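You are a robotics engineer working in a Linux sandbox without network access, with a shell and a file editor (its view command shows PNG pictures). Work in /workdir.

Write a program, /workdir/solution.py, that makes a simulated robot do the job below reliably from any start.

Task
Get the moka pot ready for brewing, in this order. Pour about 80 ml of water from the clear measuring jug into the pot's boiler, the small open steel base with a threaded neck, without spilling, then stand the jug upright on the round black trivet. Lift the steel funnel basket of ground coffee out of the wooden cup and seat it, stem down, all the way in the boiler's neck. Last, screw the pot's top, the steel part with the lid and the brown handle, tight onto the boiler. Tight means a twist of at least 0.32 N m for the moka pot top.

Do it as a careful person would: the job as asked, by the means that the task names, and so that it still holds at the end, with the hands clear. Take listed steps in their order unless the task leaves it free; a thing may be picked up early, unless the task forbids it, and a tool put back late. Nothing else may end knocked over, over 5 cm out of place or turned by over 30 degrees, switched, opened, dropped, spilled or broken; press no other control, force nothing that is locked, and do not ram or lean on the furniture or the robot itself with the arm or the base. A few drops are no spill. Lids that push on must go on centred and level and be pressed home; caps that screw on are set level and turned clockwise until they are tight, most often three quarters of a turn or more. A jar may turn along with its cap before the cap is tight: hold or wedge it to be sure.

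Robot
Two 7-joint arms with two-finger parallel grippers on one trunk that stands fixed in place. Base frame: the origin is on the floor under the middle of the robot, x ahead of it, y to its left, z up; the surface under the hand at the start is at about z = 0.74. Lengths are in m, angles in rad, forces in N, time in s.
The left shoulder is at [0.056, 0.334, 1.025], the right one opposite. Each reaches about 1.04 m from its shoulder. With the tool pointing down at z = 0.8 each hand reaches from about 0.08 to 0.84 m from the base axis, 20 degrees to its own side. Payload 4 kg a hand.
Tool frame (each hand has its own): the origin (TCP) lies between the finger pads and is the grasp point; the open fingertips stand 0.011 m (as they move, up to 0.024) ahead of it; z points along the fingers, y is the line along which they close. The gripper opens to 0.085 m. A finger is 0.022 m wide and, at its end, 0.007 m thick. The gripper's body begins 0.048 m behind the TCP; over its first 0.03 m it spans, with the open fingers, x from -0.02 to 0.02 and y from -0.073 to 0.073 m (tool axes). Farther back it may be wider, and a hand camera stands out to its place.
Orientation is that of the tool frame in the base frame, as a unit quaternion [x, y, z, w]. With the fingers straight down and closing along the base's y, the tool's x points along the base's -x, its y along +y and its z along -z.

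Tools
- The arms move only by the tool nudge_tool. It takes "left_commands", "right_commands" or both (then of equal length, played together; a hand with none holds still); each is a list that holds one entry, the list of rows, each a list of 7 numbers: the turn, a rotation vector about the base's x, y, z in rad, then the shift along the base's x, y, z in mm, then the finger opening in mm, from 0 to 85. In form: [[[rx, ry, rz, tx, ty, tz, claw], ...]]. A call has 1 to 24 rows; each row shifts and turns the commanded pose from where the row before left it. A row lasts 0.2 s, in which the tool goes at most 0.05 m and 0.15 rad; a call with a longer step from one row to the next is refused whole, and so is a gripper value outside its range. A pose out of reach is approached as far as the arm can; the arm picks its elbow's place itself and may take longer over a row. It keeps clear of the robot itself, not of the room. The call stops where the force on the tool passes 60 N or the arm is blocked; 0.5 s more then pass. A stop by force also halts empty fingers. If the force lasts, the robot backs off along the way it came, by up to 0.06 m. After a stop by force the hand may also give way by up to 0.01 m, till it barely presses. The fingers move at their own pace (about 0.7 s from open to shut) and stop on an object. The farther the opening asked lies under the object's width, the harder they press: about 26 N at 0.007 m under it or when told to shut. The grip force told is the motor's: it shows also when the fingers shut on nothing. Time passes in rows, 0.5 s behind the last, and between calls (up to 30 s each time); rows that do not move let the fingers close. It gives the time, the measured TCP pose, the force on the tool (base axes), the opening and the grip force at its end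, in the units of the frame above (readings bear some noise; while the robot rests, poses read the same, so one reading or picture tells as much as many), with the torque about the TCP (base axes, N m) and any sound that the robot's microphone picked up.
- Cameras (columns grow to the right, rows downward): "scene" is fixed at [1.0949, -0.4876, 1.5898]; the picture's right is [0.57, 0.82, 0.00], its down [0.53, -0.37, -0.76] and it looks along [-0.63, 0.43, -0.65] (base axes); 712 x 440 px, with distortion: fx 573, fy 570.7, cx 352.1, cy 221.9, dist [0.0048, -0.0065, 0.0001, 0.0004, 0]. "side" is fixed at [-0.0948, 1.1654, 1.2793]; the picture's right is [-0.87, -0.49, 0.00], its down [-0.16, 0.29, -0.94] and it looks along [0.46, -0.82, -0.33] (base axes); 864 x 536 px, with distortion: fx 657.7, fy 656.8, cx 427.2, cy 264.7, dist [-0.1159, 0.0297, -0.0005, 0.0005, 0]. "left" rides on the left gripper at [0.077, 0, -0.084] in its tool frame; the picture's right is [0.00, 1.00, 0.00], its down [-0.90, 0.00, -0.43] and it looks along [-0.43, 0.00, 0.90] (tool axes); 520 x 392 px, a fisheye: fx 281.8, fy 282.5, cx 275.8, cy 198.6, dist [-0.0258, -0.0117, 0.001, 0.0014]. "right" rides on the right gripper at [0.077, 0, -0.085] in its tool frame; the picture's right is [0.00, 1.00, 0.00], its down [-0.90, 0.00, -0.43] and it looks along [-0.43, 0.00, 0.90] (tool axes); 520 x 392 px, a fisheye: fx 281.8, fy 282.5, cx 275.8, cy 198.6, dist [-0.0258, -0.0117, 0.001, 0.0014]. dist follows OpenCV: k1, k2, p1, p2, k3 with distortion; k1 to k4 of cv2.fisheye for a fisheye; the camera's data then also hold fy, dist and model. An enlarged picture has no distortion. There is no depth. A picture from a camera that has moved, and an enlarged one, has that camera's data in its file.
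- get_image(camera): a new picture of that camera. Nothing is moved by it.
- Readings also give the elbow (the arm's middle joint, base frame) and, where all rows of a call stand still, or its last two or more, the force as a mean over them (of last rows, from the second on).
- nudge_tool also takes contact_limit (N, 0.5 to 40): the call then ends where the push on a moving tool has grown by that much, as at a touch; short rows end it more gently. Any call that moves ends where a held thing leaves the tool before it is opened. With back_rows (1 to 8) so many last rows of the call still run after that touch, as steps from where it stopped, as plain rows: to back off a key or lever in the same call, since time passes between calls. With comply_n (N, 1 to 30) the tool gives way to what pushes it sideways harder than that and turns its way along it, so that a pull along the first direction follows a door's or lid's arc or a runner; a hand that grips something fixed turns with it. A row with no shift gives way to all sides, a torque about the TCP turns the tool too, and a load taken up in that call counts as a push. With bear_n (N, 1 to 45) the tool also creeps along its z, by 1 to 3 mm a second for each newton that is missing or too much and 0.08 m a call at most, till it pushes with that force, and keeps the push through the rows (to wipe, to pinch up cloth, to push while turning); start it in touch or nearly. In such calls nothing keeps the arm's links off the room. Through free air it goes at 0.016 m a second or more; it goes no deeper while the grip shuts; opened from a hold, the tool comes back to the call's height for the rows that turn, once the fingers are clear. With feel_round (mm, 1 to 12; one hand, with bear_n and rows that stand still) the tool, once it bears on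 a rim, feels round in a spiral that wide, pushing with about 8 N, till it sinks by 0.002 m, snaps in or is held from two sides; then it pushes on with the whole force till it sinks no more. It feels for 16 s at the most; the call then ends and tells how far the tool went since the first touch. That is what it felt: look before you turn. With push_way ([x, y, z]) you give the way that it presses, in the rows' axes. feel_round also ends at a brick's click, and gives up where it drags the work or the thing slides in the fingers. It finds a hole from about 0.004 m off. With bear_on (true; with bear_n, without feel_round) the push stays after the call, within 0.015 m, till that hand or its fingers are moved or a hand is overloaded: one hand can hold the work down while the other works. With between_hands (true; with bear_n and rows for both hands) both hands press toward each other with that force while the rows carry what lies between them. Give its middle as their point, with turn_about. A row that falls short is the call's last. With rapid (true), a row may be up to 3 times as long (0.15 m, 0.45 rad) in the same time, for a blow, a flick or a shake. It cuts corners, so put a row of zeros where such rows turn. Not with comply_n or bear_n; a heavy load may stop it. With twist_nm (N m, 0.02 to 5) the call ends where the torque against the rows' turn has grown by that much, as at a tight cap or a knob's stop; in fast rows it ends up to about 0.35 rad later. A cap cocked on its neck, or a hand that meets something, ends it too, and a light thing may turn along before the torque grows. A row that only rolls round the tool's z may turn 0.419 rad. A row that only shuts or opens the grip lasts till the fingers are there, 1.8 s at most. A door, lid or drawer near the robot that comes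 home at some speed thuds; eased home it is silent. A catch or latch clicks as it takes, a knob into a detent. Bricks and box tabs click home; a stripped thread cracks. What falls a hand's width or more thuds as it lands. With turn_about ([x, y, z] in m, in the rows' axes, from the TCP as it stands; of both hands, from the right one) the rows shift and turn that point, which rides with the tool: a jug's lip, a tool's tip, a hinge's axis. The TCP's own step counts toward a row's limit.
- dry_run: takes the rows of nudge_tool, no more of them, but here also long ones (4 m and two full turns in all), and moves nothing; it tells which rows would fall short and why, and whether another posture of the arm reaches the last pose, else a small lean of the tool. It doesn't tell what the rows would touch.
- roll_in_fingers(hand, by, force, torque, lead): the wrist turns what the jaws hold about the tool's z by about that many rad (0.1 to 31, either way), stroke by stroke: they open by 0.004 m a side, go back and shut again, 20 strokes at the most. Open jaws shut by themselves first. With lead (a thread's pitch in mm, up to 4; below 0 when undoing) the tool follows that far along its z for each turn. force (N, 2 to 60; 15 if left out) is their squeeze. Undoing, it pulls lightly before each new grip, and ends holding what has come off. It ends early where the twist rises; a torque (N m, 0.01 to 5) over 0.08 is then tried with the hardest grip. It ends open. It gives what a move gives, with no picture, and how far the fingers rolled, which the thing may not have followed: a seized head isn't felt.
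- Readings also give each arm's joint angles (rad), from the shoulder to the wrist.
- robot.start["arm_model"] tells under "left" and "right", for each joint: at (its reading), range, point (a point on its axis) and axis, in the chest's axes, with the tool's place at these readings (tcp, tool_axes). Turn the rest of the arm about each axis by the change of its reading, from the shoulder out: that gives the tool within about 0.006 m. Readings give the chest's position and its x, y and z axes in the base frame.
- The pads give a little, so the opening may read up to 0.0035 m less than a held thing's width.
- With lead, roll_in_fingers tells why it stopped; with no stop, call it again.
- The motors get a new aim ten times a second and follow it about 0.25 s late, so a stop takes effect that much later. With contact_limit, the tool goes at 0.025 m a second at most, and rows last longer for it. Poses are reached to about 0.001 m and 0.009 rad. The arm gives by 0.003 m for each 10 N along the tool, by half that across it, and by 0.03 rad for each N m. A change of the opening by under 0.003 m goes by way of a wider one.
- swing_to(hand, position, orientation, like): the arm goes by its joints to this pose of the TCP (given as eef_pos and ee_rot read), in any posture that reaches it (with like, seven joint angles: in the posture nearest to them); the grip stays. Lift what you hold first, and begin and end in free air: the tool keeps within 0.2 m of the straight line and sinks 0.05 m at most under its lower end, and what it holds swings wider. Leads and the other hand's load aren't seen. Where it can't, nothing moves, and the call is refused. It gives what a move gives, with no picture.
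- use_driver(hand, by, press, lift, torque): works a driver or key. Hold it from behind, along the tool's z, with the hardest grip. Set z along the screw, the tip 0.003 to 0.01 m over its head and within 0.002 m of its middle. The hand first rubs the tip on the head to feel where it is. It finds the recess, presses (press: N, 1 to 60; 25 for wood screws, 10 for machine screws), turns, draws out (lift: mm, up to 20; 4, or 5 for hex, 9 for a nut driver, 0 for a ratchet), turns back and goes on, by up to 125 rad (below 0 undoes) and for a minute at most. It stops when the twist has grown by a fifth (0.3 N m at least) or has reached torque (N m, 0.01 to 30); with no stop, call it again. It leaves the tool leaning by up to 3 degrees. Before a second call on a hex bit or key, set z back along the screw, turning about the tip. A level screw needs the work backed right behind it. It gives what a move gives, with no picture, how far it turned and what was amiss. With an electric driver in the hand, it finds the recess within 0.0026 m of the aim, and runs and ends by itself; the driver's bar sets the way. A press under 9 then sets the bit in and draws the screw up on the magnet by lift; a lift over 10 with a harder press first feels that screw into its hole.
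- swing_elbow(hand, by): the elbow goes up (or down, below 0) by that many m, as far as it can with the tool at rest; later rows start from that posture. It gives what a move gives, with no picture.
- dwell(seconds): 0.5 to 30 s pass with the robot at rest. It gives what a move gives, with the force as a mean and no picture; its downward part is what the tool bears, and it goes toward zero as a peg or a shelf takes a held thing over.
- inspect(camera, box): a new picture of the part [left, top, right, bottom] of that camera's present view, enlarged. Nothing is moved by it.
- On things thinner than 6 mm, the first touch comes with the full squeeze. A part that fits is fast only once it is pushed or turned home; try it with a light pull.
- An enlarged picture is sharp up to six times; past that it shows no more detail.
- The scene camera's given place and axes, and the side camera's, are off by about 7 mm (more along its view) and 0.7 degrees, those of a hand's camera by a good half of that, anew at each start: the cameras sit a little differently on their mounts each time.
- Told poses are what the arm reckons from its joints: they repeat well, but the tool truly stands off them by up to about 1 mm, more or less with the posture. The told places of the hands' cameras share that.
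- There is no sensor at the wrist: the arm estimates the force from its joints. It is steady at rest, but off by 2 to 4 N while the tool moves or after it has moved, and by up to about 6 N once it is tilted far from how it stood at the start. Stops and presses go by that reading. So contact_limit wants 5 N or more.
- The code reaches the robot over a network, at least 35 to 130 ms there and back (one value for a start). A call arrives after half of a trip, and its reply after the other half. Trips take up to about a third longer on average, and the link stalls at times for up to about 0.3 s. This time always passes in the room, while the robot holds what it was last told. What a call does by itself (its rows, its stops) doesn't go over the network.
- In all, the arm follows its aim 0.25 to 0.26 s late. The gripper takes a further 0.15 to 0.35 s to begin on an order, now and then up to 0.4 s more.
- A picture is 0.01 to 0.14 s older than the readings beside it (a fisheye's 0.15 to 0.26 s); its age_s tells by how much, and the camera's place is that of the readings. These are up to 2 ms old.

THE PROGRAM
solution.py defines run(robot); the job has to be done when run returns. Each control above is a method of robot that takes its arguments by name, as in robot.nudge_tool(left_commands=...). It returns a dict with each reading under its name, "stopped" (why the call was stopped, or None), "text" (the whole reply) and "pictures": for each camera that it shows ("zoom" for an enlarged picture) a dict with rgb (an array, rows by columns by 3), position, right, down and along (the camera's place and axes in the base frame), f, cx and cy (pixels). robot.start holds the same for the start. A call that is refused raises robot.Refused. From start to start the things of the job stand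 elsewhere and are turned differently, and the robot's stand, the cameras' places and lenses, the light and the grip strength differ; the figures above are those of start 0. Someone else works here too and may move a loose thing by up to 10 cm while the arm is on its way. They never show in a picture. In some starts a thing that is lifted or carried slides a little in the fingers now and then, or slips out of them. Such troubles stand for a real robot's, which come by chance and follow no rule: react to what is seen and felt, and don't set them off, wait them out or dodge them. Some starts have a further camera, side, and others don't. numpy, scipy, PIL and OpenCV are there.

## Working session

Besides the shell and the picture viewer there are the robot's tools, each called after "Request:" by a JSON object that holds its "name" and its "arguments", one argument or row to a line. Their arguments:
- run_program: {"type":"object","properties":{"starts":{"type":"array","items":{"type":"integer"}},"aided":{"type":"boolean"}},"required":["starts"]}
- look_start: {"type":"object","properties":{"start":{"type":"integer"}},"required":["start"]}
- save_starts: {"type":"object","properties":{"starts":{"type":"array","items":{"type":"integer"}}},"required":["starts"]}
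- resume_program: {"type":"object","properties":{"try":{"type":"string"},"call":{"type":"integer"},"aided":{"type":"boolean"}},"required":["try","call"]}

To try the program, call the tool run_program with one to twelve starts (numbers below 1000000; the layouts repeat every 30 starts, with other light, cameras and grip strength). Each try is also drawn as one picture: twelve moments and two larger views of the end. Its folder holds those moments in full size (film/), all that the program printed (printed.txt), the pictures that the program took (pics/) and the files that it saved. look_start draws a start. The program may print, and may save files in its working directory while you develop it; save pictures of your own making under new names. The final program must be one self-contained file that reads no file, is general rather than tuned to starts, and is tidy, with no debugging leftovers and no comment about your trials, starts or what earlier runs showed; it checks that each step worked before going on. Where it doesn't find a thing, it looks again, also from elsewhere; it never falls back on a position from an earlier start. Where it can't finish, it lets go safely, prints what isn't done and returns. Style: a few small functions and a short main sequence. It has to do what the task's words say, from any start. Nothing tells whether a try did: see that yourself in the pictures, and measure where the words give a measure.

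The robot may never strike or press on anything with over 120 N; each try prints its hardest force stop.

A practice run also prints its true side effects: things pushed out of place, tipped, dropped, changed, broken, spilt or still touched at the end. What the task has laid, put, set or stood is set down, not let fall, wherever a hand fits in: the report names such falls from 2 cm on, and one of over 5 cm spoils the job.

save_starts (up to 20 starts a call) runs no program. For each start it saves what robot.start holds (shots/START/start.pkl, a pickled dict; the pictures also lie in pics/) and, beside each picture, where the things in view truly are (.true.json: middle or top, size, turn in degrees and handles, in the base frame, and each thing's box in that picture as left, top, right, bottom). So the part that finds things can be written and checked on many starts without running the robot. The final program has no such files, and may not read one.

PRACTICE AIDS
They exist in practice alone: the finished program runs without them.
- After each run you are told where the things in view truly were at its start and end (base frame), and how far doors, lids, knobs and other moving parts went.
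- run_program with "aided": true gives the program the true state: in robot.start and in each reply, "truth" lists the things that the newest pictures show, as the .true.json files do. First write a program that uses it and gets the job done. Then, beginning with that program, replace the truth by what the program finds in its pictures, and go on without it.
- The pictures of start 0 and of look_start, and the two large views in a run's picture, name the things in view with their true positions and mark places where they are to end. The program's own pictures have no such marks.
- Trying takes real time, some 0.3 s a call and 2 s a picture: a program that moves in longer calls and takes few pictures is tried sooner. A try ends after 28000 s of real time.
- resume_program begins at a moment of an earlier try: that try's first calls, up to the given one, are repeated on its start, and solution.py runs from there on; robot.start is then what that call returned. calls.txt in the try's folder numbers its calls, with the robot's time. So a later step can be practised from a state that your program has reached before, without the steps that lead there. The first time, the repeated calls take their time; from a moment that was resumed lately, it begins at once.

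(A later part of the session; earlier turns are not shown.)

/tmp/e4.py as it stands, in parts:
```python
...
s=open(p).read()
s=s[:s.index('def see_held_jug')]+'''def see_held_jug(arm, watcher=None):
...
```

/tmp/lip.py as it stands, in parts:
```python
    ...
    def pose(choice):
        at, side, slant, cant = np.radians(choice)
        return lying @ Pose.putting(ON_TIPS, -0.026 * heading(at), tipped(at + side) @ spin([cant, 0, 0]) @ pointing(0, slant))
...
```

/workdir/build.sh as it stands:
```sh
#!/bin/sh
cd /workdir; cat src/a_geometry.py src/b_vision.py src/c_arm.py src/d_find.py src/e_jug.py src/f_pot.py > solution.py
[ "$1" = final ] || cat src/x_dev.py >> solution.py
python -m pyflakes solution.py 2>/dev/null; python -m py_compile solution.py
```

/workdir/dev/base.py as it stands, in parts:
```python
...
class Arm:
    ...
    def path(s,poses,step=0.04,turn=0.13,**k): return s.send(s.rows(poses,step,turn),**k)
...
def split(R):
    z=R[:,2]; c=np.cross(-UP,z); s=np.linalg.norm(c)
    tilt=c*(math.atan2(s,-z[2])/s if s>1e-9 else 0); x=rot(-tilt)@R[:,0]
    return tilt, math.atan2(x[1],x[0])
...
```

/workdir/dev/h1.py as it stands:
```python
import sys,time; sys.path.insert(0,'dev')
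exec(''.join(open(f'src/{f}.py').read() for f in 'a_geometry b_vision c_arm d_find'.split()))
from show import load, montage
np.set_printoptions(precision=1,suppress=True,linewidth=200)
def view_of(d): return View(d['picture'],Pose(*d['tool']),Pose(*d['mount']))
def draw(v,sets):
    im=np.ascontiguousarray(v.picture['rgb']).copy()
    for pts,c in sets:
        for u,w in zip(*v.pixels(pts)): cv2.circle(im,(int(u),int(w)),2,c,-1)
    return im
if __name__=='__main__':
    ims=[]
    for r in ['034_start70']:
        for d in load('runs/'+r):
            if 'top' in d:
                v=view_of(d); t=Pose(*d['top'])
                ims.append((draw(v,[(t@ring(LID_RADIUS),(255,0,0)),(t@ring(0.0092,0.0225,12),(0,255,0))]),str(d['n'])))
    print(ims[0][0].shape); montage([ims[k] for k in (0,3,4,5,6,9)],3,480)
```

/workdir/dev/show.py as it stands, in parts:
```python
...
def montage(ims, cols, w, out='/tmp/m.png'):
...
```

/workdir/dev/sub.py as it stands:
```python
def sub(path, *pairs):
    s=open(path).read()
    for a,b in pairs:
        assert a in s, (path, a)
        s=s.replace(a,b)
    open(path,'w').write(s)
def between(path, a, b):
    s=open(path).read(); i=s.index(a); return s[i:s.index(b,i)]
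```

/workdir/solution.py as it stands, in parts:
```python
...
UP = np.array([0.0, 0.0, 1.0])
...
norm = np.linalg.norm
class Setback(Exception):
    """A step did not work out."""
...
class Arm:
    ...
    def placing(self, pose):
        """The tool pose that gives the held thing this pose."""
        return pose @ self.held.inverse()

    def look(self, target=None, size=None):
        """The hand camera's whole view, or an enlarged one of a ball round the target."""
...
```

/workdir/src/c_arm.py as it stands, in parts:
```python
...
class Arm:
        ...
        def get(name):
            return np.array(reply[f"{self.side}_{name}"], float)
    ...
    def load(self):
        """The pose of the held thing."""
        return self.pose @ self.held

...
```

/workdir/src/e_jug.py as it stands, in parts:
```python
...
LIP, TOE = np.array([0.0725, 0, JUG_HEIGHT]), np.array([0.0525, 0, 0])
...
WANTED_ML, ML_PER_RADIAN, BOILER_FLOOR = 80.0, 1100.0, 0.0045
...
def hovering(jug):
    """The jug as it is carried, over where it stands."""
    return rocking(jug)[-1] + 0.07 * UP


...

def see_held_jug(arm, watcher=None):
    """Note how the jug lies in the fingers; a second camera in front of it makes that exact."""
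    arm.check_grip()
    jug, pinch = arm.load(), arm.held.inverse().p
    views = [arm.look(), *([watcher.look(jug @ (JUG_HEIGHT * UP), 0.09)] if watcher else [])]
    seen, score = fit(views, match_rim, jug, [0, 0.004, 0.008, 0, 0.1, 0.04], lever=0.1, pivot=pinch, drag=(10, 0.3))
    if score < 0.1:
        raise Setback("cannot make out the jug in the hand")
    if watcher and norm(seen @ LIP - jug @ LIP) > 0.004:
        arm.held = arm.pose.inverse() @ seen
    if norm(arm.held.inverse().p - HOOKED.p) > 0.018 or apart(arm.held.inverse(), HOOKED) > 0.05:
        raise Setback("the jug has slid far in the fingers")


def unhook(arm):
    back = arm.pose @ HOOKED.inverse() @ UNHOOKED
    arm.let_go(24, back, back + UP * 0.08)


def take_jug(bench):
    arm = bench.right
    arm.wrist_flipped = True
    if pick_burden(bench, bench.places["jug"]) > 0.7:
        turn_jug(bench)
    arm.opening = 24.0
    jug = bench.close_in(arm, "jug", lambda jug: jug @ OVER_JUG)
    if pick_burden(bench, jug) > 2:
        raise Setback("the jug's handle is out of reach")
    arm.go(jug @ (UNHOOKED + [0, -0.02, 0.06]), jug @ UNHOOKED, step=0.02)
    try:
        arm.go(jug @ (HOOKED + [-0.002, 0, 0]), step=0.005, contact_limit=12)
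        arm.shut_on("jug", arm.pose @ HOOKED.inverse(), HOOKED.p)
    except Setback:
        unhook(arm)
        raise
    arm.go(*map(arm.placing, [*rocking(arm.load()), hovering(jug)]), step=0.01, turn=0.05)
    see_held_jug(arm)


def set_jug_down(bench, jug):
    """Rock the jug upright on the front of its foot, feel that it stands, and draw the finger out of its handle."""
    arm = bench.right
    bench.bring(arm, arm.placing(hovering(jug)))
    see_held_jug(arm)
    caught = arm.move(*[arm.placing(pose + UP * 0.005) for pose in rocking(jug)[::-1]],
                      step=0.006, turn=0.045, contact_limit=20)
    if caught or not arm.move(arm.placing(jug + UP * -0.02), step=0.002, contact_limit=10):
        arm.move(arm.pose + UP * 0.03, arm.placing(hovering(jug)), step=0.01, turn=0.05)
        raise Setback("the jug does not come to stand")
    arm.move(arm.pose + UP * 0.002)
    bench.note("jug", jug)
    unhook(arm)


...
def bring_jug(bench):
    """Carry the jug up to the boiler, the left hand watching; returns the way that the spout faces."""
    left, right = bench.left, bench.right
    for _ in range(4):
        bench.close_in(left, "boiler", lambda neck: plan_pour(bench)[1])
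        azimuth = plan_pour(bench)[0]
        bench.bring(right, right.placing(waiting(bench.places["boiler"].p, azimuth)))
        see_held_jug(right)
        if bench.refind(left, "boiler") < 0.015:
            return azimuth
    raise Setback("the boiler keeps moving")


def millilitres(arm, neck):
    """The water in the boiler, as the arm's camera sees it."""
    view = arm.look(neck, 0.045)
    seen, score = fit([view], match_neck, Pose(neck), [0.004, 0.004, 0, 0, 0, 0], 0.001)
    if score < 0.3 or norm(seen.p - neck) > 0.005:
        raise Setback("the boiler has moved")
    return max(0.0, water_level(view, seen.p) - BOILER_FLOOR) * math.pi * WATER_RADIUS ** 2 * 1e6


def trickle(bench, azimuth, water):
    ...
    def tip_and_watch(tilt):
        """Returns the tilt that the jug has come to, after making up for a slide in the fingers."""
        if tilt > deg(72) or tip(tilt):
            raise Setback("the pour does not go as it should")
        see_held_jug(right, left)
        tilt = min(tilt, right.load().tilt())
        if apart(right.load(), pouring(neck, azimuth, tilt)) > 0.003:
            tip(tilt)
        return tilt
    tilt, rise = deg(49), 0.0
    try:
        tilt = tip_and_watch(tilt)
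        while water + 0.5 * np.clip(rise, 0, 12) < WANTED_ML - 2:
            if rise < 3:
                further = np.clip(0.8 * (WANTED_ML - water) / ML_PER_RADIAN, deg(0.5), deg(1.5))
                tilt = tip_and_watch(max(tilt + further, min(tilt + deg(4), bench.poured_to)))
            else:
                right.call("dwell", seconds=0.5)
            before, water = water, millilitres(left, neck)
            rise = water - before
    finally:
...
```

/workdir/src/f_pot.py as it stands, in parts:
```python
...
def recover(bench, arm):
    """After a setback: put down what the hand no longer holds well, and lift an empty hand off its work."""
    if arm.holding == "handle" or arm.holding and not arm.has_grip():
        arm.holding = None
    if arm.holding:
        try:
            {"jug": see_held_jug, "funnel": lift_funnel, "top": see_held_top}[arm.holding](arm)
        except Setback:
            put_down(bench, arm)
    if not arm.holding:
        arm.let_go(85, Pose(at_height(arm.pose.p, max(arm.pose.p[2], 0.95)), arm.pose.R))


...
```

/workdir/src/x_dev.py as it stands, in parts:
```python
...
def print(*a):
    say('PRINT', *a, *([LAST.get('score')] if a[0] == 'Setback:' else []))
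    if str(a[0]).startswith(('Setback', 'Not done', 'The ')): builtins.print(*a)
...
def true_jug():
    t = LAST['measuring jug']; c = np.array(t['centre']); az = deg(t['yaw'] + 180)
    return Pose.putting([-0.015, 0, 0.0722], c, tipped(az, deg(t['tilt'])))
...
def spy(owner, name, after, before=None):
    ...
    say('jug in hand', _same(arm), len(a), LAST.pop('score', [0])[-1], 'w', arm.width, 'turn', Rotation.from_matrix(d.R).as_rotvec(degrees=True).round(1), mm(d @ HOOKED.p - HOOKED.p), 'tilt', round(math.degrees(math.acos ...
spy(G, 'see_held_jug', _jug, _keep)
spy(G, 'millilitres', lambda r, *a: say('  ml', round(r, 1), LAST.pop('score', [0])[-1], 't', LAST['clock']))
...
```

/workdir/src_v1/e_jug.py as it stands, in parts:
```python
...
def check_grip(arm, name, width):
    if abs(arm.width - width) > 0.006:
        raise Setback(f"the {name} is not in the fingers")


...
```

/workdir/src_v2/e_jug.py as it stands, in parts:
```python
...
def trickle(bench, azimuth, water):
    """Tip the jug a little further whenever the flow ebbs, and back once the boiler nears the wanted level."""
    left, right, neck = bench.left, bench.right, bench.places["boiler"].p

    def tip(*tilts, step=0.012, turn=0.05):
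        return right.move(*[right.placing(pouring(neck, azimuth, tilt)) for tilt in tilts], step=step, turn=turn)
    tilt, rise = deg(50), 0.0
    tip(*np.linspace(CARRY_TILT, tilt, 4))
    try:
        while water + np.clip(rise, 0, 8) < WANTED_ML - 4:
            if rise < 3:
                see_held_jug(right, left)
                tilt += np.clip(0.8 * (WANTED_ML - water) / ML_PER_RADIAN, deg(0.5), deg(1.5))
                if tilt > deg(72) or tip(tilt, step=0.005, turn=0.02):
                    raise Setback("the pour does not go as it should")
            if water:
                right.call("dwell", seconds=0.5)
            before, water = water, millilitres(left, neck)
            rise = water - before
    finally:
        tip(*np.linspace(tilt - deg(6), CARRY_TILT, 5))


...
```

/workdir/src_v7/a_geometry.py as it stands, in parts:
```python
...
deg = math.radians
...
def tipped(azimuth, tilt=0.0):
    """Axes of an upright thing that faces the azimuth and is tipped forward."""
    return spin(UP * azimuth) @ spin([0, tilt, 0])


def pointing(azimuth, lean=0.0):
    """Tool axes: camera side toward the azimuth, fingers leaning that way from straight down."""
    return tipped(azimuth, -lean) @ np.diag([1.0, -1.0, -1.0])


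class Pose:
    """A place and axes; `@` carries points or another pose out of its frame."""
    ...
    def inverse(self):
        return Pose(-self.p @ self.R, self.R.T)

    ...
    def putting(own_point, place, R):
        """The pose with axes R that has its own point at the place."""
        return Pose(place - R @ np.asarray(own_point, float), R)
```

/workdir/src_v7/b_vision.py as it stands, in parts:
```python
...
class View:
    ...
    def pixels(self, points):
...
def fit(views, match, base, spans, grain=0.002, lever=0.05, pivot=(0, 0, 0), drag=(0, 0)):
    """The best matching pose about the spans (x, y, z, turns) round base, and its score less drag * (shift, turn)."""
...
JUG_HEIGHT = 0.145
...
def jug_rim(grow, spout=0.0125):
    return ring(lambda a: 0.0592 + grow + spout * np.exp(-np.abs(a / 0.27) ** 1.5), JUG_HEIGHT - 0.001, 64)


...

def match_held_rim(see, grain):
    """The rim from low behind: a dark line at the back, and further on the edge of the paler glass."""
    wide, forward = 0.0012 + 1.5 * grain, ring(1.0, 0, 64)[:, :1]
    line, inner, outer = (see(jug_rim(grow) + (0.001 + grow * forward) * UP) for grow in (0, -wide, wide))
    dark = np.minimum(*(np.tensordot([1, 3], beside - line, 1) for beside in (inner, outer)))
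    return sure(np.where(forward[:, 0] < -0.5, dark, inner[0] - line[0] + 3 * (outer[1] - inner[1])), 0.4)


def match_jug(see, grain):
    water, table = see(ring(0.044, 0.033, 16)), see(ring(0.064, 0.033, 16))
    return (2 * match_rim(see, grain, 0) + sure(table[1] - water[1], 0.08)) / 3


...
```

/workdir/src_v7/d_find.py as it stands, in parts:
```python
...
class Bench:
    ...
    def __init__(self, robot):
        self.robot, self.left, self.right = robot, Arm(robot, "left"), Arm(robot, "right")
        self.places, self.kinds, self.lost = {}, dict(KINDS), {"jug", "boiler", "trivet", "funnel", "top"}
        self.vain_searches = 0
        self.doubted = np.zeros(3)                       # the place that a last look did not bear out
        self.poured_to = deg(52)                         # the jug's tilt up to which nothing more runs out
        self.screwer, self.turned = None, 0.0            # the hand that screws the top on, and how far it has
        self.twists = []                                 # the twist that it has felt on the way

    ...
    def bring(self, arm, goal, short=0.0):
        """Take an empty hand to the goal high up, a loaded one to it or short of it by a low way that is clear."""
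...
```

```bash
cd /workdir && for s in 324 309 302; do echo == $s; grep -h "jug in hand\|Setback\|STOPPED\|ml " runs/056_start$s/log.txt | grep -v "ml 0.0" | cut -c1-175; done; grep -h Setback runs/056_start3{01,10,18}/log.txt | sed -n '1,2p;12,13p;23,24p'; cat dev/pic.py dev/show.py
```

```text
== 324
[77] jug in hand same 0 0.14 w 0.01 turn [-0.1  2.3 -0.8] [0.  0.1 1.9] tilt 27.4 true 27 lip err [0.4 0.8 0.1] used [0.9 3.3 4.4]
[84] jug in hand same 0 0.31 w 0.01 turn [-0.1  1.6  0.8] [0.  0.2 0.4] tilt 26.4 true 27 lip err [-2.5  6.9  1.5] used [-0.8  5.3  5.1]
[89] jug in hand NEW 1 0.26 w 0.01 turn [-0.1  2.1 -0.9] [-0.   0.2 -3. ] tilt 50.7 true 50 lip err [-3.9 -0.3 -3.7] used [-3.9 -0.3 -3.7]
[93] jug in hand same 1 0.26 w 0.01 turn [-0.1  1.2 -1.7] [ 0.1  2.5 -1.9] tilt 51.2 true 51 lip err [-2.1  1.1 -1.8] used [-4.4 -0.2 -4.4]
[97] jug in hand same 1 0.26 w 0.01 turn [-0.1  1.4 -2.4] [ 0.1  3.3 -2.6] tilt 52.5 true 53 lip err [-2.9  1.4 -1.2] used [-4.8  1.8 -2.8]
[101] jug in hand same 1 0.23 w 0.01 turn [-0.1  1.5 -1.1] [ 0.1  1.5 -1.4] tilt 54.4 true 54 lip err [-2.3  1.3 -2.4] used [-4.2 -0.5 -4.6]
[105] jug in hand NEW 1 0.22 w 0.01 turn [-0.1  1.1 -0.2] [ 0.1 -0.2 -1.9] tilt 55.1 true 55 lip err [-2.4  2.4 -1.7] used [-2.4  2.4 -1.7]
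[110] jug in hand same 1 0.24 w 0.01 turn [-0.1  1.4 -0.6] [ 0.1  0.2 -1.6] tilt 56.5 true 57 lip err [-3.8  4.4  0.3] used [-4.   5.3  0.6]
[114] jug in hand same 1 0.2 w 0.01 turn [-0.1  1.6 -0.4] [0.1 1.4 1. ] tilt 58.5 true 58 lip err [-3.   5.9 -1.1] used [-4.1  4.6 -1.7]
[118] jug in hand same 1 0.2 w 0.01 turn [-0.   1.4  0.2] [ 0.1 -0.9 -1.5] tilt 59.4 true 59 lip err [-4.   3.5 -2.2] used [-3.7  3.3 -2. ]
[122] jug in hand same 1 0.21 w 0.01 turn [-0.1  1.4 -0.6] [ 0.1  0.1 -1.8] tilt 60.8 true 61 lip err [-3.6  3.8 -0.7] used [-3.7  4.9 -0.3]
[126] jug in hand same 1 0.17 w 0.01 turn [-0.   1.6  1.3] [ 0.1 -0.9  1.2] tilt 62.8 true 62 lip err [-4.2  7.7 -0.9] used [-4.3  3.9 -1.7]
[127]   ml 24.5 0.61 t 191.3
[129]   ml 36.3 0.6 t 193.0
[131]   ml 38.1 0.6 t 194.1
[134] jug in hand same 1 0.18 w 0.01 turn [-0.1  1.5 -0.7] [ 0.1  0.2 -1.5] tilt 63.8 true 63 lip err [-4.8  2.6 -2.5] used [-4.8  3.9 -1.9]
[135]   ml 55.4 0.59 t 195.2
[137]   ml 64.5 0.58 t 196.8
[139]   ml 66.3 0.54 t 197.9
[142] jug in hand same 1 0.21 w 0.01 turn [-0.1  1.3 -2.6] [0.1 4.1 1.2] tilt 64.6 true 64 lip err [-1.   3.5  0. ] used [-4.5  5.1 -1. ]
[143]   ml 73.5 0.56 t 199.0
[145]   ml 79.9 0.56 t 200.6
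[148]   ml 85.3 0.72 t 205.2
[148] PRINT The boiler holds about 85 ml of water.
[156] jug in hand same 0 0.32 w 0.01 turn [-0.   1.8  1.8] [ 0.1 -0.8  0.2] tilt 25.7 true 26 lip err [-0.6  6.6  1.3] used [-0.4  1.5  1.2]
[159]   ! STOPPED right nudge_tool stopped in row 10 (right hand): touch
== 309
[82] jug in hand same 0 0.17 w 0.01 turn [ 0.1  2.  -0.2] [0.  0.5 2.2] tilt 27.3 true 27 lip err [ 0.4  2.7 -0. ] used [0.5 2.6 2.6]
[88] jug in hand same 0 0.18 w 0.01 turn [0.1 3.  1.6] [0.  0.1 1.7] tilt 27.5 true 27 lip err [-5.6  7.1 -1.3] used [-1.6  3.5  4.9]
[93] jug in hand NEW 1 0.3 w 0.01 turn [ 0.1  3.6 -2.8] [-0.   0.9 -1.6] tilt 52.0 true 50 lip err [-0.6 -7.9 -6.4] used [-0.6 -7.9 -6.4]
[97] jug in hand same 1 0.3 w 0.01 turn [ 0.1  3.9 -2. ] [-0.1 -0.5 -1.3] tilt 52.3 true 50 lip err [ 0.  -8.9 -7.6] used [ 1.  -9.3 -7. ]
[101] jug in hand same 1 0.25 w 0.01 turn [ 0.1  3.7 -2.1] [ 0.   0.2 -0.3] tilt 53.8 true 52 lip err [ 0.8 -8.8 -5.1] used [  1.1 -10.4  -5.5]
[105] jug in hand same 1 0.22 w 0.01 turn [ 0.   3.5 -3. ] [ 0.1  1.7 -0.4] tilt 54.9 true 53 lip err [ 1.8 -9.7 -5.8] used [  1.  -10.6  -6.7]
[109] jug in hand same 1 0.19 w 0.01 turn [ 0.   2.7 -3.2] [ 0.1  2.5 -1. ] tilt 55.1 true 54 lip err [ 2.3 -8.3 -4.4] used [  0.7 -10.1  -6.6]
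[113] jug in hand NEW 1 0.2 w 0.01 turn [ 0.1  2.9 -1.5] [ 0.1 -0.2  0.8] tilt 57.0 true 56 lip err [ 1.2 -6.1 -2.3] used [ 1.2 -6.1 -2.3]
[118] jug in hand same 1 0.23 w 0.01 turn [ 0.1  3.  -2.3] [0.1 0.8 0.3] tilt 58.5 true 57 lip err [ 0.7 -6.1 -3.4] used [ 0.4 -4.6 -2.9]
[122] jug in hand same 1 0.19 w 0.01 turn [ 0.1  4.3 -3.3] [0.2 2.3 2.3] tilt 61.2 true 59 lip err [ 0.7 -9.  -4.1] used [ 0.5 -5.7 -2. ]
[126] jug in hand same 1 0.22 w 0.01 turn [ 0.1  2.9 -2.6] [0.1 1.6 0.9] tilt 61.4 true 60 lip err [ 0.2 -5.6 -3.2] used [-0.7 -4.5 -3.2]
[130] jug in hand same 1 0.2 w 0.01 turn [ 0.   2.7 -2.7] [0.2 1.5 1.3] tilt 62.8 true 62 lip err [ 1.1 -5.9 -2.1] used [-0.7 -5.  -2.7]
[134] jug in hand same 1 0.22 w 0.01 turn [ 0.1  3.1 -2. ] [0.1 0.5 1.1] tilt 64.3 true 63 lip err [ 0.1 -5.4 -2.1] used [-0.4 -4.7 -2. ]
[135]   ml 35.4 0.62 t 207.8
[137]   ml 46.3 0.62 t 209.5
[139]   ml 50.8 0.59 t 210.7
[141]   ml 54.5 0.64 t 211.9
[143]   ml 61.7 0.59 t 213.1
[145]   ml 64.5 0.58 t 214.3
[148] jug in hand same 1 0.18 w 0.01 turn [ 0.1  4.2 -2.4] [0.3 0.8 3.4] tilt 66.3 true 64 lip err [ 0.3 -6.1 -3.4] used [-0.  -4.4 -2.1]
[149]   ml 69.0 0.54 t 215.4
[151]   ml 75.4 0.55 t 217.0
[154]   ml 77.2 0.72 t 221.3
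[154] PRINT The boiler holds about 77 ml of water.
[163] jug in hand same 0 0.2 w 0.01 turn [0.1 2.6 1.2] [ 0.1 -0.8  1.8] tilt 24.8 true 24 lip err [ 1.4  4.9 -1.1] used [-0.2 -2.3 -3. ]
[166]   ! STOPPED right nudge_tool stopped in row 8 (right hand): touch
== 302
[64] jug in hand same 0 0.22 w 0.0095 turn [-0.   2.2  0.5] [0.  0.4 1.8] tilt 26.9 true 27 lip err [-0.9  4.3  0.8] used [-0.3  2.5  3.9]
[70] jug in hand same 0 0.27 w 0.0095 turn [-0.   1.6  0.6] [0. 0. 1.] tilt 26.2 true 27 lip err [-1.4  4.3  2.6] used [-0.6  2.7  4.7]
[75] jug in hand same 1 0.25 w 0.0095 turn [-0.   2.2 -1.5] [0.  1.5 2.8] tilt 50.6 true 51 lip err [0.2 0.8 1.8] used [-0.1  3.8  3.9]
[78] jug in hand same 1 0.29 w 0.0095 turn [-0.   1.7  0.7] [ 0.  -2.1  2. ] tilt 53.1 true 54 lip err [0.5 2.5 2.9] used [1.1 2.9 4.4]
[82] jug in hand same 1 0.29 w 0.0095 turn [-0.   2.1 -0.8] [0.  0.4 2.3] tilt 55.2 true 55 lip err [-0.4  1.1  1.2] used [0.1 3.3 3.4]
[86] jug in hand NEW 1 0.27 w 0.0095 turn [-0.   2.5 -2.1] [0.  2.2 3. ] tilt 56.7 true 57 lip err [ 0.4 -1.   1.3] used [ 0.4 -1.   1.3]
[91] jug in hand same 1 0.28 w 0.0095 turn [-0.   2.5 -2.6] [0.1 2.9 3. ] tilt 56.3 true 56 lip err [ 1.8 -5.4  0.2] used [ 1.7 -4.7  0.4]
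[95] jug in hand same 1 0.3 w 0.0095 turn [-0.   2.2 -2.4] [0.1 3.  2.9] tilt 57.8 true 58 lip err [ 2.3 -5.8  1.5] used [ 1.8 -6.   1. ]
[99] jug in hand same 1 0.29 w 0.0095 turn [-0.   2.1 -2.4] [0.1 3.3 2.9] tilt 58.9 true 59 lip err [ 2.5 -5.6  1.6] used [ 1.9 -5.9  0.9]
[103] jug in hand same 1 0.24 w 0.0095 turn [-0.   2.1 -1.9] [-0.   1.9  2.8] tilt 60.0 true 60 lip err [ 2.4 -5.7  1. ] used [ 2.  -6.2  0.4]
[107] jug in hand same 1 0.29 w 0.0095 turn [-0.   2.2 -2.1] [0.  2.2 2.9] tilt 61.6 true 62 lip err [ 2.4 -5.5  2. ] used [ 2.  -5.6  1.7]
[108]   ml 16.3 0.63 t 177.5
[110]   ml 26.3 0.61 t 179.3
[112]   ml 34.5 0.61 t 180.7
[114]   ml 37.2 0.58 t 182.1
[117] jug in hand same 1 0.25 w 0.0095 turn [-0.   2.2 -2.1] [0.  2.4 3. ] tilt 63.0 true 63 lip err [ 2.8 -6.5  0.9] used [ 2.2 -6.8  0.3]
[118]   ml 49.9 0.55 t 183.4
[120]   ml 58.1 0.55 t 185.3
[122]   ml 63.6 0.56 t 186.7
[124]   ml 69.9 0.54 t 188.1
[126]   ml 69.9 0.57 t 189.5
[129] jug in hand same 1 0.28 w 0.0095 turn [-0.  2. -2.] [0.  2.5 3. ] tilt 63.1 true 63 lip err [ 2.6 -6.   1.1] used [ 1.7 -7.   0.1]
[130]   ml 74.4 0.56 t 190.7
[132]   ml 72.6 0.56 t 192.7
[135] jug in hand same 1 0.29 w 0.0095 turn [-0.   2.  -2.4] [0.  3.2 2.6] tilt 63.6 true 64 lip err [ 4.2 -7.   2.1] used [ 3.4 -7.3  1.4]
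[136]   ml 71.7 0.58 t 194.0
[139] jug in hand same 1 0.28 w 0.0095 turn [-0.   2.1 -2.4] [0.1 3.  2.9] tilt 64.2 true 64 lip err [ 3.2 -6.4  0.2] used [ 2.4 -6.5 -0.4]
[140]   ml 86.3 0.54 t 195.8
[143]   ml 87.2 0.69 t 201.1
[143] PRINT The boiler holds about 87 ml of water.
[151] PRINT Setback: cannot make out the jug in the hand [0.08]
[158] jug in hand same 0 0.16 w 0.0095 turn [0.1 3.  1.2] [-0.1  1.9  1.3] tilt 25.9 true 25 lip err [-2.2  2.2 -1.8] used [ 1.8 -6.3  1.2]
[161]   ! STOPPED right nudge_tool stopped in row 7 (right hand): touch
[176] jug in hand same 0 0.28 w 0.0095 turn [-0.1  1.9  0.7] [ 0.  -0.7  1.2] tilt 26.8 true 27 lip err [-1.7  4.4  0.4] used [-0.9  3.2  3.5]
[182] jug in hand same 0 0.3 w 0.0095 turn [-0.1  2.  -0.3] [0.  0.2 2.5] tilt 26.7 true 27 lip err [-1.   1.5  1.2] used [-1.5  2.   3.6]
[185]   ! STOPPED right nudge_tool stopped in row 7 (right hand): touch
[74] PRINT Setback: cannot make out the jug in the hand [0.07]
[97] PRINT Setback: cannot make out the jug in the hand [0.06]
[80] PRINT Setback: cannot make out the jug in the hand [0.02]
[86] PRINT Setback: cannot make out the jug in the hand [0.02, 0.02, 0.06]
[82] PRINT Setback: cannot make out the jug in the hand [0.03]
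[88] PRINT Setback: cannot make out the jug in the hand [0.03, 0.05, -0.03]
from h1 import *
ims=[]
for a in sys.argv[3:]:
    r,ns=a.split(':'); ns=[int(n) for n in ns.split(',')]
    for d in load('runs/'+r):
        if d['n'] in ns:
            t=d['truth'].get('coffee funnel basket',{})
            ims.append((d['picture']['rgb'],f"{r[-3:]}:{d['n']} {t.get('tilt')} {t.get('centre')}"))
montage(ims,int(sys.argv[1]),int(sys.argv[2]))
"""show.py RUNGLOB COLS WIDTH [filter: tag substring or n1-n2]  -> /tmp/m.png"""
import sys, glob, pickle, cv2, numpy as np
def load(run):
    D = pickle.load(open(run + '/data.pkl', 'rb'))
    for d in D:
        r = d['picture']['rgb']
        if r.ndim < 3: d['picture']['rgb'] = cv2.imdecode(r, 1)
    return D
def montage(ims, cols, w, out='/tmp/m.png'):
    H = max(int(i.shape[0] * w / i.shape[1]) for i, _ in ims); H = min(H, w)
    rows = (len(ims) + cols - 1) // cols
    M = np.zeros((rows * H, cols * w, 3), np.uint8)
    for k, (i, label) in enumerate(ims):
        s = min(w / i.shape[1], H / i.shape[0])
        i = cv2.resize(i[..., ::-1], None, fx=s, fy=s, interpolation=cv2.INTER_AREA if s < 1 else cv2.INTER_CUBIC)[:H, :w].copy()
        cv2.putText(i, label, (3, 13), 0, 0.42, (0, 255, 255), 1)
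        M[k // cols * H:k // cols * H + i.shape[0], k % cols * w:k % cols * w + i.shape[1]] = i
    cv2.imwrite(out, M)
if __name__ == '__main__':
    ims = []
    for run in sorted(glob.glob('runs/' + sys.argv[1] + '*')):
        for d in load(run):
            keep = len(sys.argv) < 5
            for f in sys.argv[4:]:
                if f[0].isdigit():
                    a, b = (f.split('-') * 2)[:2]; keep |= int(a) <= d['n'] <= int(b)
                else: keep |= f in '/'.join(d['tag'])
            if keep: ims.append((d['picture']['rgb'], f"{run.split('start')[1]}:{d['n']} {d['side'][0]} {d['tag'][-2]}"))
    print(len(ims)); montage(ims, int(sys.argv[2]), int(sys.argv[3]))
```

```bash
cd /workdir && cat > dev/k4.py <<'EOF'
from h1 import *
HOOKED = Pose([-0.096, -0.004, 0.106], pointing(deg(90), deg(90)))
SAG=Pose.putting(HOOKED.p,HOOKED.p,tipped(0,deg(2)))
def pairs(run):
    tool=None
    for d in load(run):
        if 'see_held_jug' in d['tag'] or 'see_held_jug' in d['tag'][-2:]:
            if d['side']=='right': tool=Pose(*d['tool'])
            yield d, tool@HOOKED.inverse()@SAG
if __name__=='__main__':
    ims=[]
    for a in sys.argv[3:]:
        r,ns=a.split(':'); ns=[int(n) for n in ns.split(',')]
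        for d,j in pairs('runs/'+r):
            if d['n'] in ns:
                v=view_of(d); im=np.ascontiguousarray(v.picture['rgb']).copy(); k=1 if d['side']=='left' else 2
                im=cv2.resize(im,None,fx=k,fy=k,interpolation=cv2.INTER_CUBIC)
                for u,w in zip(*v.pixels(j@jug_rim(0))): cv2.circle(im,(int((u+.5)*k),int((w+.5)*k)),2,(0,255,0),-1)
                if k==2: im=im[200:,460:]
                ims.append((im,f"{r[-3:]}:{d['n']}"))
    montage(ims,int(sys.argv[1]),int(sys.argv[2]))
EOF
python dev/k4.py 4 480 056_start309:82,92,93,148 056_start324:77,89,142 056_start302:75,139,151 056_start301:74 056_start310:80
```

```text
(no output)
```

View /tmp/m.png

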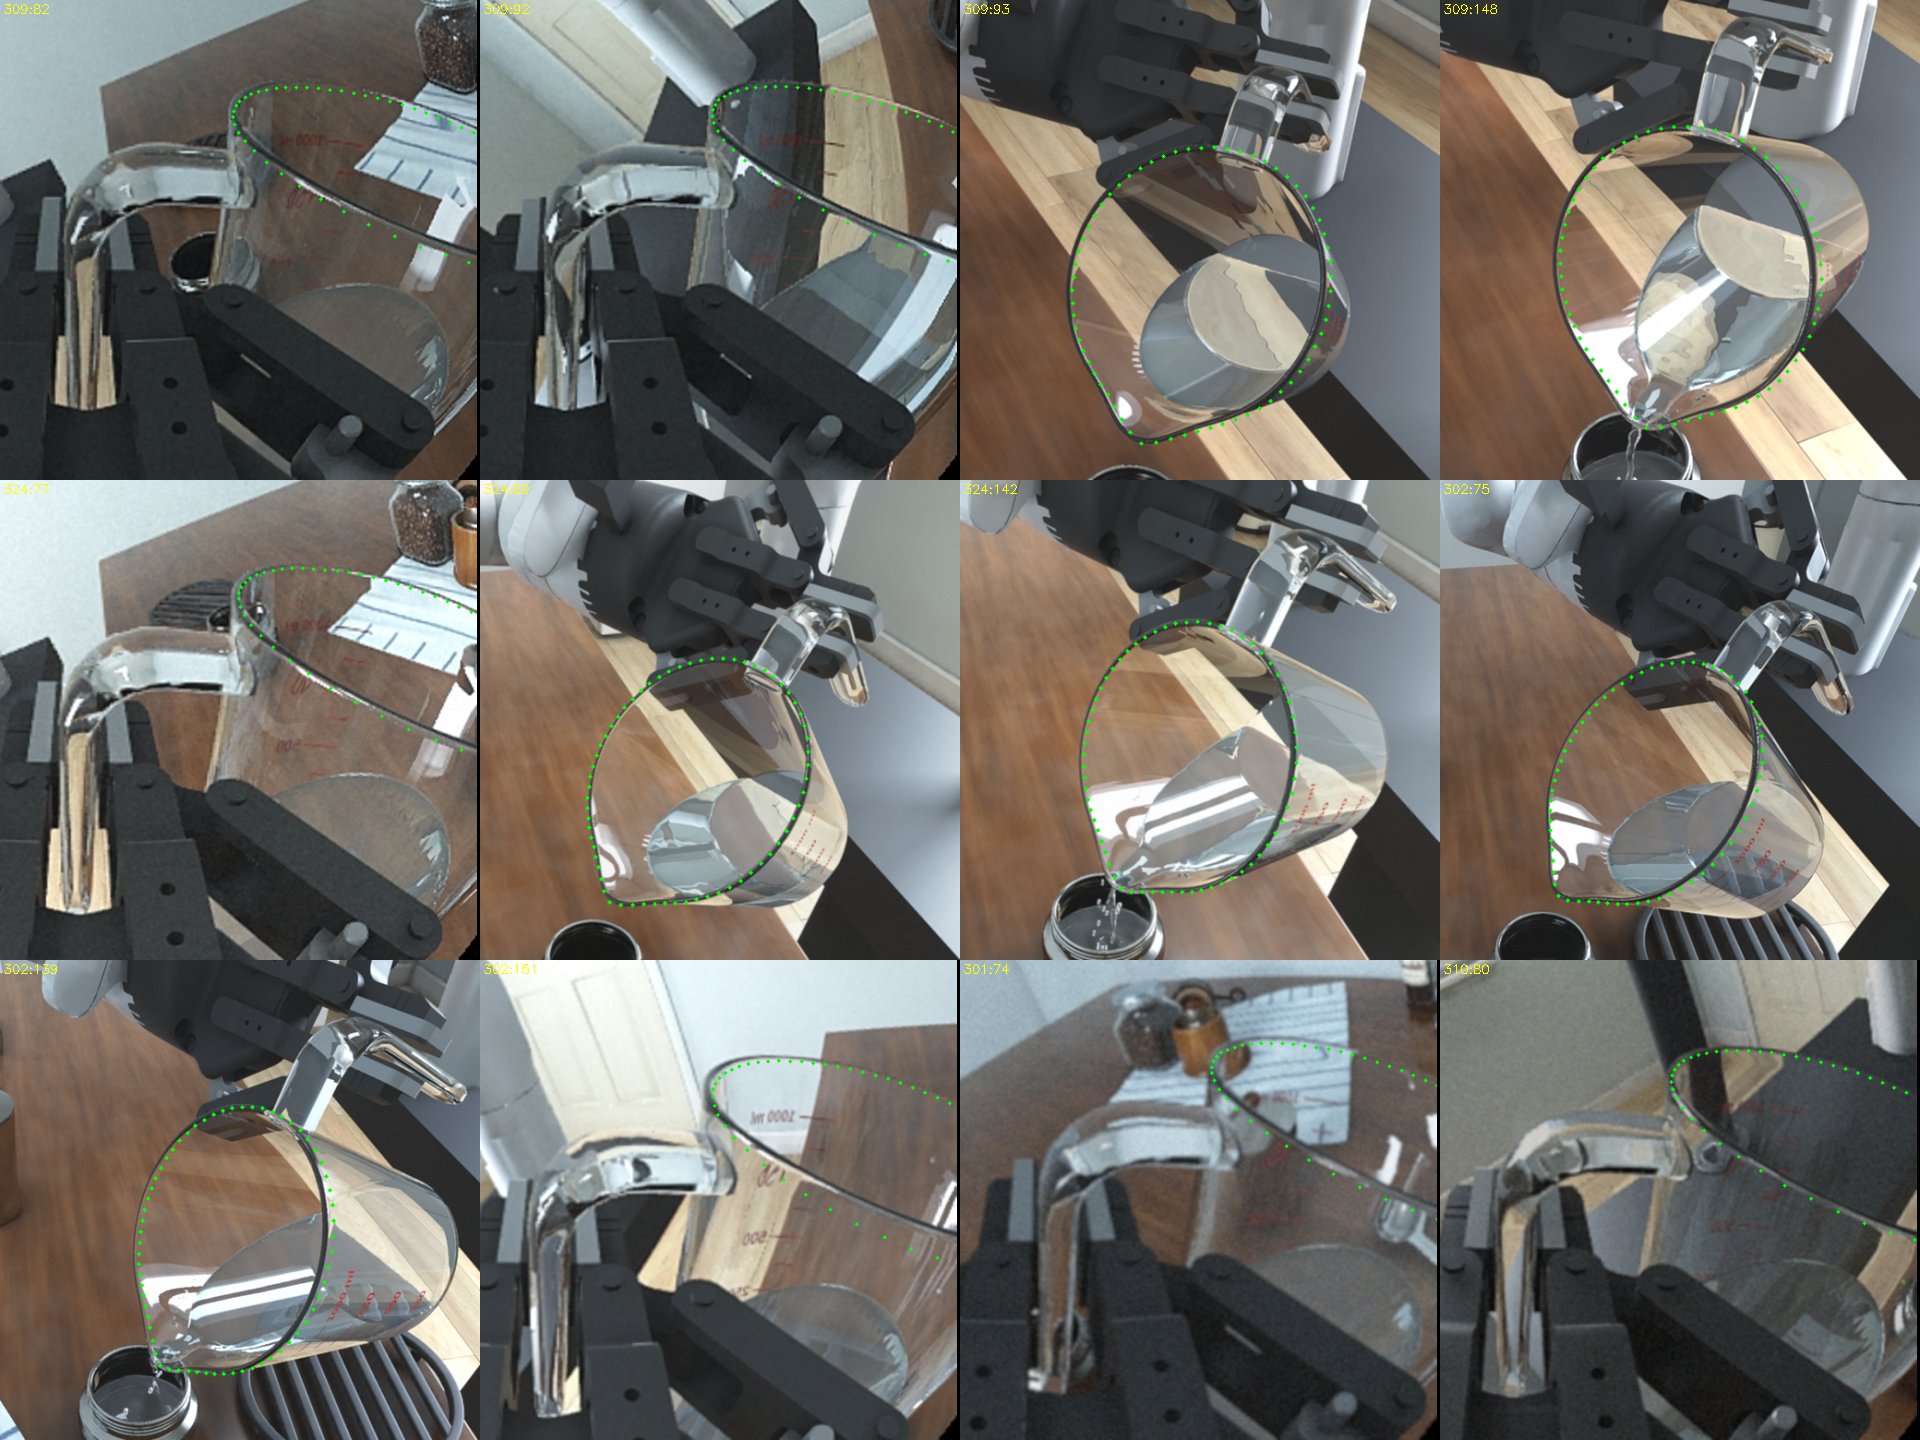

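```bash
cd /workdir && cat > dev/k5.py <<'EOF'
from k4 import *
import glob
for r in sorted(glob.glob('runs/'+sys.argv[1]+'*')):
    for k,(d,j) in enumerate([x for x in pairs(r) if x[0]['side']=='left'][::3]):
        v=view_of(d); t=d['truth']['measuring jug']; line=f"{r[-3:]}:{d['n']:3d} t{t['tilt']} nom c{((j@[-0.015,0,0.0722]-t['centre'])@j.R*1000).round(0)}"
        for base,spans in ((j@SAG.inverse(),[0,0.006,0.008,0.08,0.06,0]),(j,[0,0.006,0.008,0.08,0,0]),(j,[0,0.008,0.012,0,0,0])):
            t0=time.time(); s,sc=fit([v],match_rim,base,spans,lever=0.08,pivot=HOOKED.p,drag=(10,0.3)); dd=j.inverse()@s
            line+=f" | {sc:.2f} r{Rotation.from_matrix(dd.R).as_rotvec(degrees=True)[:2].round(0)} lip{((dd@[0.0725,0,0.145]-[0.0725,0,0.145])*1000)[1:].round(0)} c{((s@[-0.015,0,0.0722]-t['centre'])@j.R*1000)[1:].round(0)}"
        print(line.replace('. ',' ').replace('.]',']'))
EOF
python dev/k5.py 056
```

```text
302: 75 t51 nom c[-0  4 -2] | 0.58 r[-0  1] lip[-3 -1] c[ 1 -1] | 0.52 r[0 0] lip[-3  1] c[ 1 -1] | 0.52 r[0 0] lip[-3  1] c[ 1 -1]
302: 86 t57 nom c[-0  3 -2] | 0.47 r[ 0 -0] lip[-3  1] c[ 0 -1] | 0.49 r[0 0] lip[-3  1] c[ 0 -1] | 0.46 r[0 0] lip[-3  1] c[-0 -1]
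302: 99 t59 nom c[-1  2 -2] | 0.45 r[ 1 -0] lip[-2  2] c[ 1 -0] | 0.42 r[ 0 -0] lip[-2  2] c[ 0 -0] | 0.40 r[0 0] lip[-2  1] c[-0 -1]
302:117 t63 nom c[-1  3 -2] | 0.40 r[ 1 -0] lip[-2  3] c[ 1 -0] | 0.39 r[0 0] lip[-3  1] c[-0 -1] | 0.39 r[0 0] lip[-3  1] c[-0 -1]
302:139 t64 nom c[-0  3 -2] | 0.40 r[ 0 -0] lip[-2  2] c[ 1 -0] | 0.40 r[-0  0] lip[-2  2] c[ 0 -0] | 0.40 r[0 0] lip[-2  2] c[ 0 -0]
309: 93 t50 nom c[ 0  1 -1] | 0.64 r[-2  1] lip[-4 -8] c[-5 -7] | 0.46 r[1 0] lip[-3 -1] c[-1 -2] | 0.45 r[0 0] lip[-3 -1] c[-2 -2]
309:105 t53 nom c[ 0  2 -2] | 0.43 r[1 1] lip[-3 -0] c[ 1 -1] | 0.37 r[1 0] lip[-3  1] c[ 0 -0] | 0.35 r[0 0] lip[-3 -0] c[-1 -2]
309:118 t57 nom c[-0  2 -1] | 0.43 r[-1  1] lip[-3 -2] c[-2 -2] | 0.40 r[2 0] lip[-3  2] c[1 1] | 0.33 r[0 0] lip[-3 -1] c[-1 -2]
309:130 t62 nom c[-0  2 -2] | 0.37 r[ 3 -0] lip[-4  3] c[ 3 -0] | 0.36 r[ 2 -0] lip[-3  1] c[ 2 -1] | 0.27 r[0 0] lip[-3  0] c[-1 -2]
324: 89 t50 nom c[-0  0 -1] | 0.59 r[-1 -0] lip[-2 -4] c[-2 -5] | 0.58 r[-1  0] lip[-2 -5] c[-3 -6] | 0.53 r[0 0] lip[-1 -3] c[-1 -4]
324:101 t54 nom c[ 0  0 -1] | 0.54 r[ 0 -0] lip[-0  1] c[ 1 -1] | 0.50 r[0 0] lip[-0  0] c[ 0 -1] | 0.50 r[0 0] lip[-0 -0] c[-0 -1]
324:114 t58 nom c[-0  1 -2] | 0.47 r[ 0 -0] lip[-0  1] c[ 2 -1] | 0.44 r[0 0] lip[-0  0] c[ 1 -2] | 0.44 r[0 0] lip[-0  0] c[ 1 -2]
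324:126 t62 nom c[-1  1 -2] | 0.43 r[-1 -0] lip[-0  0] c[ 0 -2] | 0.43 r[-1 -0] lip[-0 -1] c[-0 -3] | 0.41 r[0 0] lip[-0  0] c[ 1 -1]
```

```bash
cd /workdir && python - <<'EOF'
import sys; sys.path.insert(0,'dev')
from sub import *
p='src/e_jug.py'
sub(p,
 (between(p,'def see_held_jug','def unhook'),''),
 ('    see_held_jug(arm)\n\n\ndef set_jug_down','    arm.check_grip()\n\n\ndef set_jug_down'),
 ('    bench.bring(arm, arm.placing(hovering(jug)))\n    see_held_jug(arm)\n','    bench.bring(arm, arm.placing(hovering(jug)))\n    arm.check_grip()\n'),
 ('        see_held_jug(right)\n        if bench.refind','        right.check_grip()\n        if bench.refind'),
 ('def millilitres(arm, neck):','''def watch_jug(arm, watcher):
    """Note how the jug lies in the arm's fingers, as the other hand's camera sees its rim."""
    arm.check_grip()
    jug = arm.load()
    seen, score = fit([watcher.look(jug @ (JUG_HEIGHT * UP), 0.09)], match_rim, jug, [0, 0.008, 0.008, 0.08, 0.08, 0],
                      lever=0.08, pivot=HOOKED.p, drag=(12, 0.3))
    if score < 0.15:
        raise Setback("cannot make out the jug in the hand")
    if norm(seen @ LIP - jug @ LIP) > 0.004:
        arm.held = arm.pose.inverse() @ seen


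def millilitres(arm, neck):'''),
 ('        see_held_jug(right, left)\n','        watch_jug(right, left)\n'),
 ('< WANTED_ML - 2:','< WANTED_ML - 4:'))
p='src/b_vision.py'
sub(p,(between(p,'def match_held_rim','def match_jug'),''))
sub('src/d_find.py',('self.poured_to = deg(52) ','self.poured_to = deg(56) '))
sub('src/f_pot.py',('{"jug": see_held_jug, "funnel"','{"jug": Arm.check_grip, "funnel"'))
sub('src/x_dev.py',("spy(G, 'see_held_jug', _jug, _keep)","spy(G, 'watch_jug', _jug, _keep)"))
EOF
./build.sh; grep -n see_held_jug solution.py; python dev/pic.py 4 420 054_start32:213,236; grep -n "top in hand\|cannot make out" runs/054_start32/log.txt | cut -c1-150 | head -30
```

```text
115:[213] PRINT Setback: cannot make out the top in the hand [0.26, 0.38]
124:[236] top in hand same 0.61 [ -0.5   0.1 -14.7] in-hand tilt 0.1 w 0.0803 true tilt 0 err [-0.   0.7 -0.3]
127:[240] top in hand same 0.54 [ -0.7  -0.2 -14.3] in-hand tilt 0.6 w 0.0795 true tilt 1 err [-0.2  1.1  1.2]
128:[242] top in hand NEW 0.55 [ -0.7  -0.2 -13.3] in-hand tilt 2.0 w 0.0795 true tilt 1 err [-0.   0.1 -1.5]
139:[266] top in hand same 0.54 [  0.7   0.4 -13.1] in-hand tilt 1.3 w 0.0803 true tilt 0 err [-1.2 -0.6 -0. ]
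142:[270] top in hand NEW 0.45 [ -0.2   0.5 -11.6] in-hand tilt 1.8 w 0.0803 true tilt 0 err [-0.8 -1.3 -3.8]
143:[272] top in hand NEW 0.48 [  0.7  -0.1 -13.7] in-hand tilt 0.1 w 0.0803 true tilt 2 err [-2.3 -1.6 -1.7]
154:[298] top in hand same 0.49 [ -0.5   0.4 -15.2] in-hand tilt 1.4 w 0.0803 true tilt 0 err [-1.  -0.3 -0.5]
157:[302] top in hand same 0.47 [ -1.    0.9 -15. ] in-hand tilt 0.4 w 0.0803 true tilt 0 err [-1.2  0.1  0.4]
158:[304] top in hand NEW 0.55 [ -0.6   0.8 -14.5] in-hand tilt 0.9 w 0.0803 true tilt 0 err [ 0.2  0.2 -1.7]
169:[327] top in hand same 0.48 [ -0.3   0.8 -14.1] in-hand tilt 0.8 w 0.0803 true tilt 0 err [0.  0.3 0.3]
172:[331] top in hand same 0.49 [ -0.7   0.4 -14. ] in-hand tilt 0.7 w 0.0803 true tilt 0 err [ 0.3  0.9 -0.1]
173:[333] top in hand same 0.5 [ -0.2   0.6 -14.3] in-hand tilt 1.4 w 0.0803 true tilt 0 err [-0.2  0.8  0. ]
184:[357] top in hand same 0.51 [ -2.    1.  -14.2] in-hand tilt 1.0 w 0.0803 true tilt 0 err [-0.5  0.3 -0.3]
187:[361] top in hand same 0.48 [ -1.6   1.6 -15.7] in-hand tilt 0.8 w 0.0803 true tilt 1 err [-1.8  1.  -1. ]
188:[363] top in hand NEW 0.49 [ -1.1   1.  -15.3] in-hand tilt 2.1 w 0.0803 true tilt 0 err [0.6 0.6 0.3]
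192:[366] top in hand same 0.46 [ -1.7   1.6 -15. ] in-hand tilt 4.1 w 0.0803 true tilt 0 err [ 0.1  1.1 -0.4]
196:[368] PRINT Setback: cannot make out the top in the hand [0.48, 0.41]
205:[391] top in hand same 0.53 [ -1.4   0.8 -14.3] in-hand tilt 1.2 w 0.0803 true tilt 0 err [-1.4  0.7 -0.1]
208:[395] PRINT Setback: cannot make out the top in the hand [0.43, 0.38]
```

View /tmp/m.png

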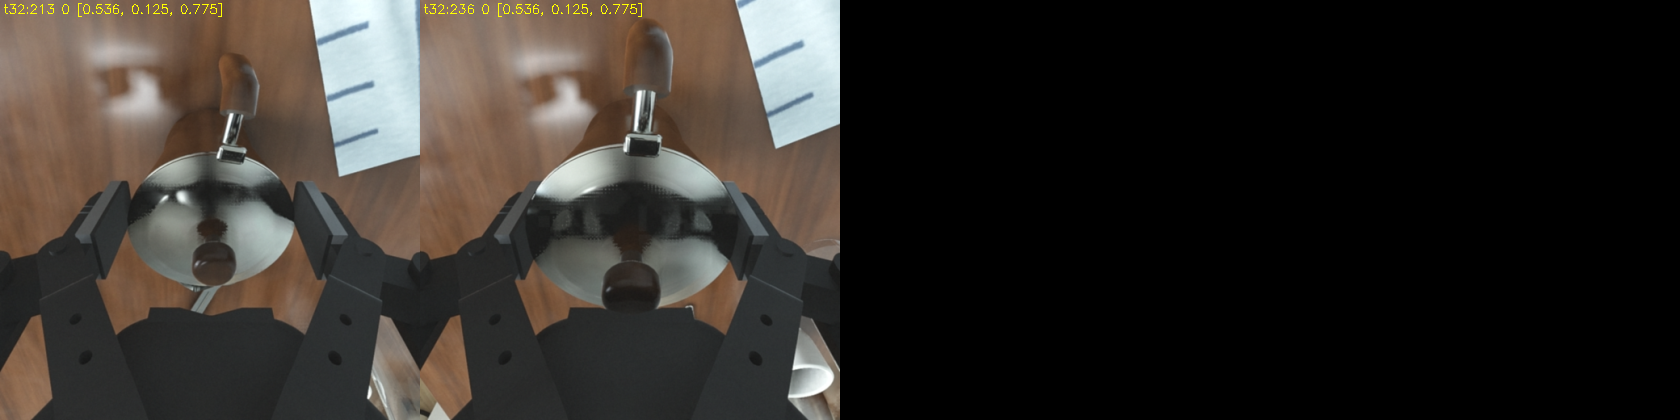

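```bash
cd /workdir && nproc && cat > dev/k6.py <<'EOF'
from h1 import *
import glob,pickle
out=[]
for r in sorted(glob.glob('runs/04[4-9]*')+glob.glob('runs/05[0-4]*')):
    try: D=load(r)
    except Exception as e: continue
    for d in D:
        if 'see_held_top' in d['tag'] and 'moka pot top' in d['truth']:
            d['run']=r[5:]; d['truth']={k:d['truth'].get(k) for k in ('moka pot top','moka pot lid')}; out.append(d)
print(len(out), out[0]['truth'])
pickle.dump(out,open('/tmp/tops.pkl','wb'))
EOF
python dev/k6.py; python dev/pic.py 4 420 054_start32:270,366,368,395
```

```text
2
134 {'moka pot top': {'name': 'moka pot top', 'centre': [0.529, -0.131, 0.809], 'size': [0.12, 0.081, 0.094], 'yaw': -90.0, 'tilt': 0, 'foot_top_z': [0.761, 0.856]}, 'moka pot lid': {'name': 'moka pot lid', 'centre': [0.529, -0.15, 0.858], 'handles': [[0.529, -0.15, 0.874]], 'moves': 'turns', 'axis': [-1.0, 0.0, 0.0], 'pivot': [0.529, -0.108, 0.854], 'now': -0.0, 'shut_open': [0.0, 112.0]}}
```

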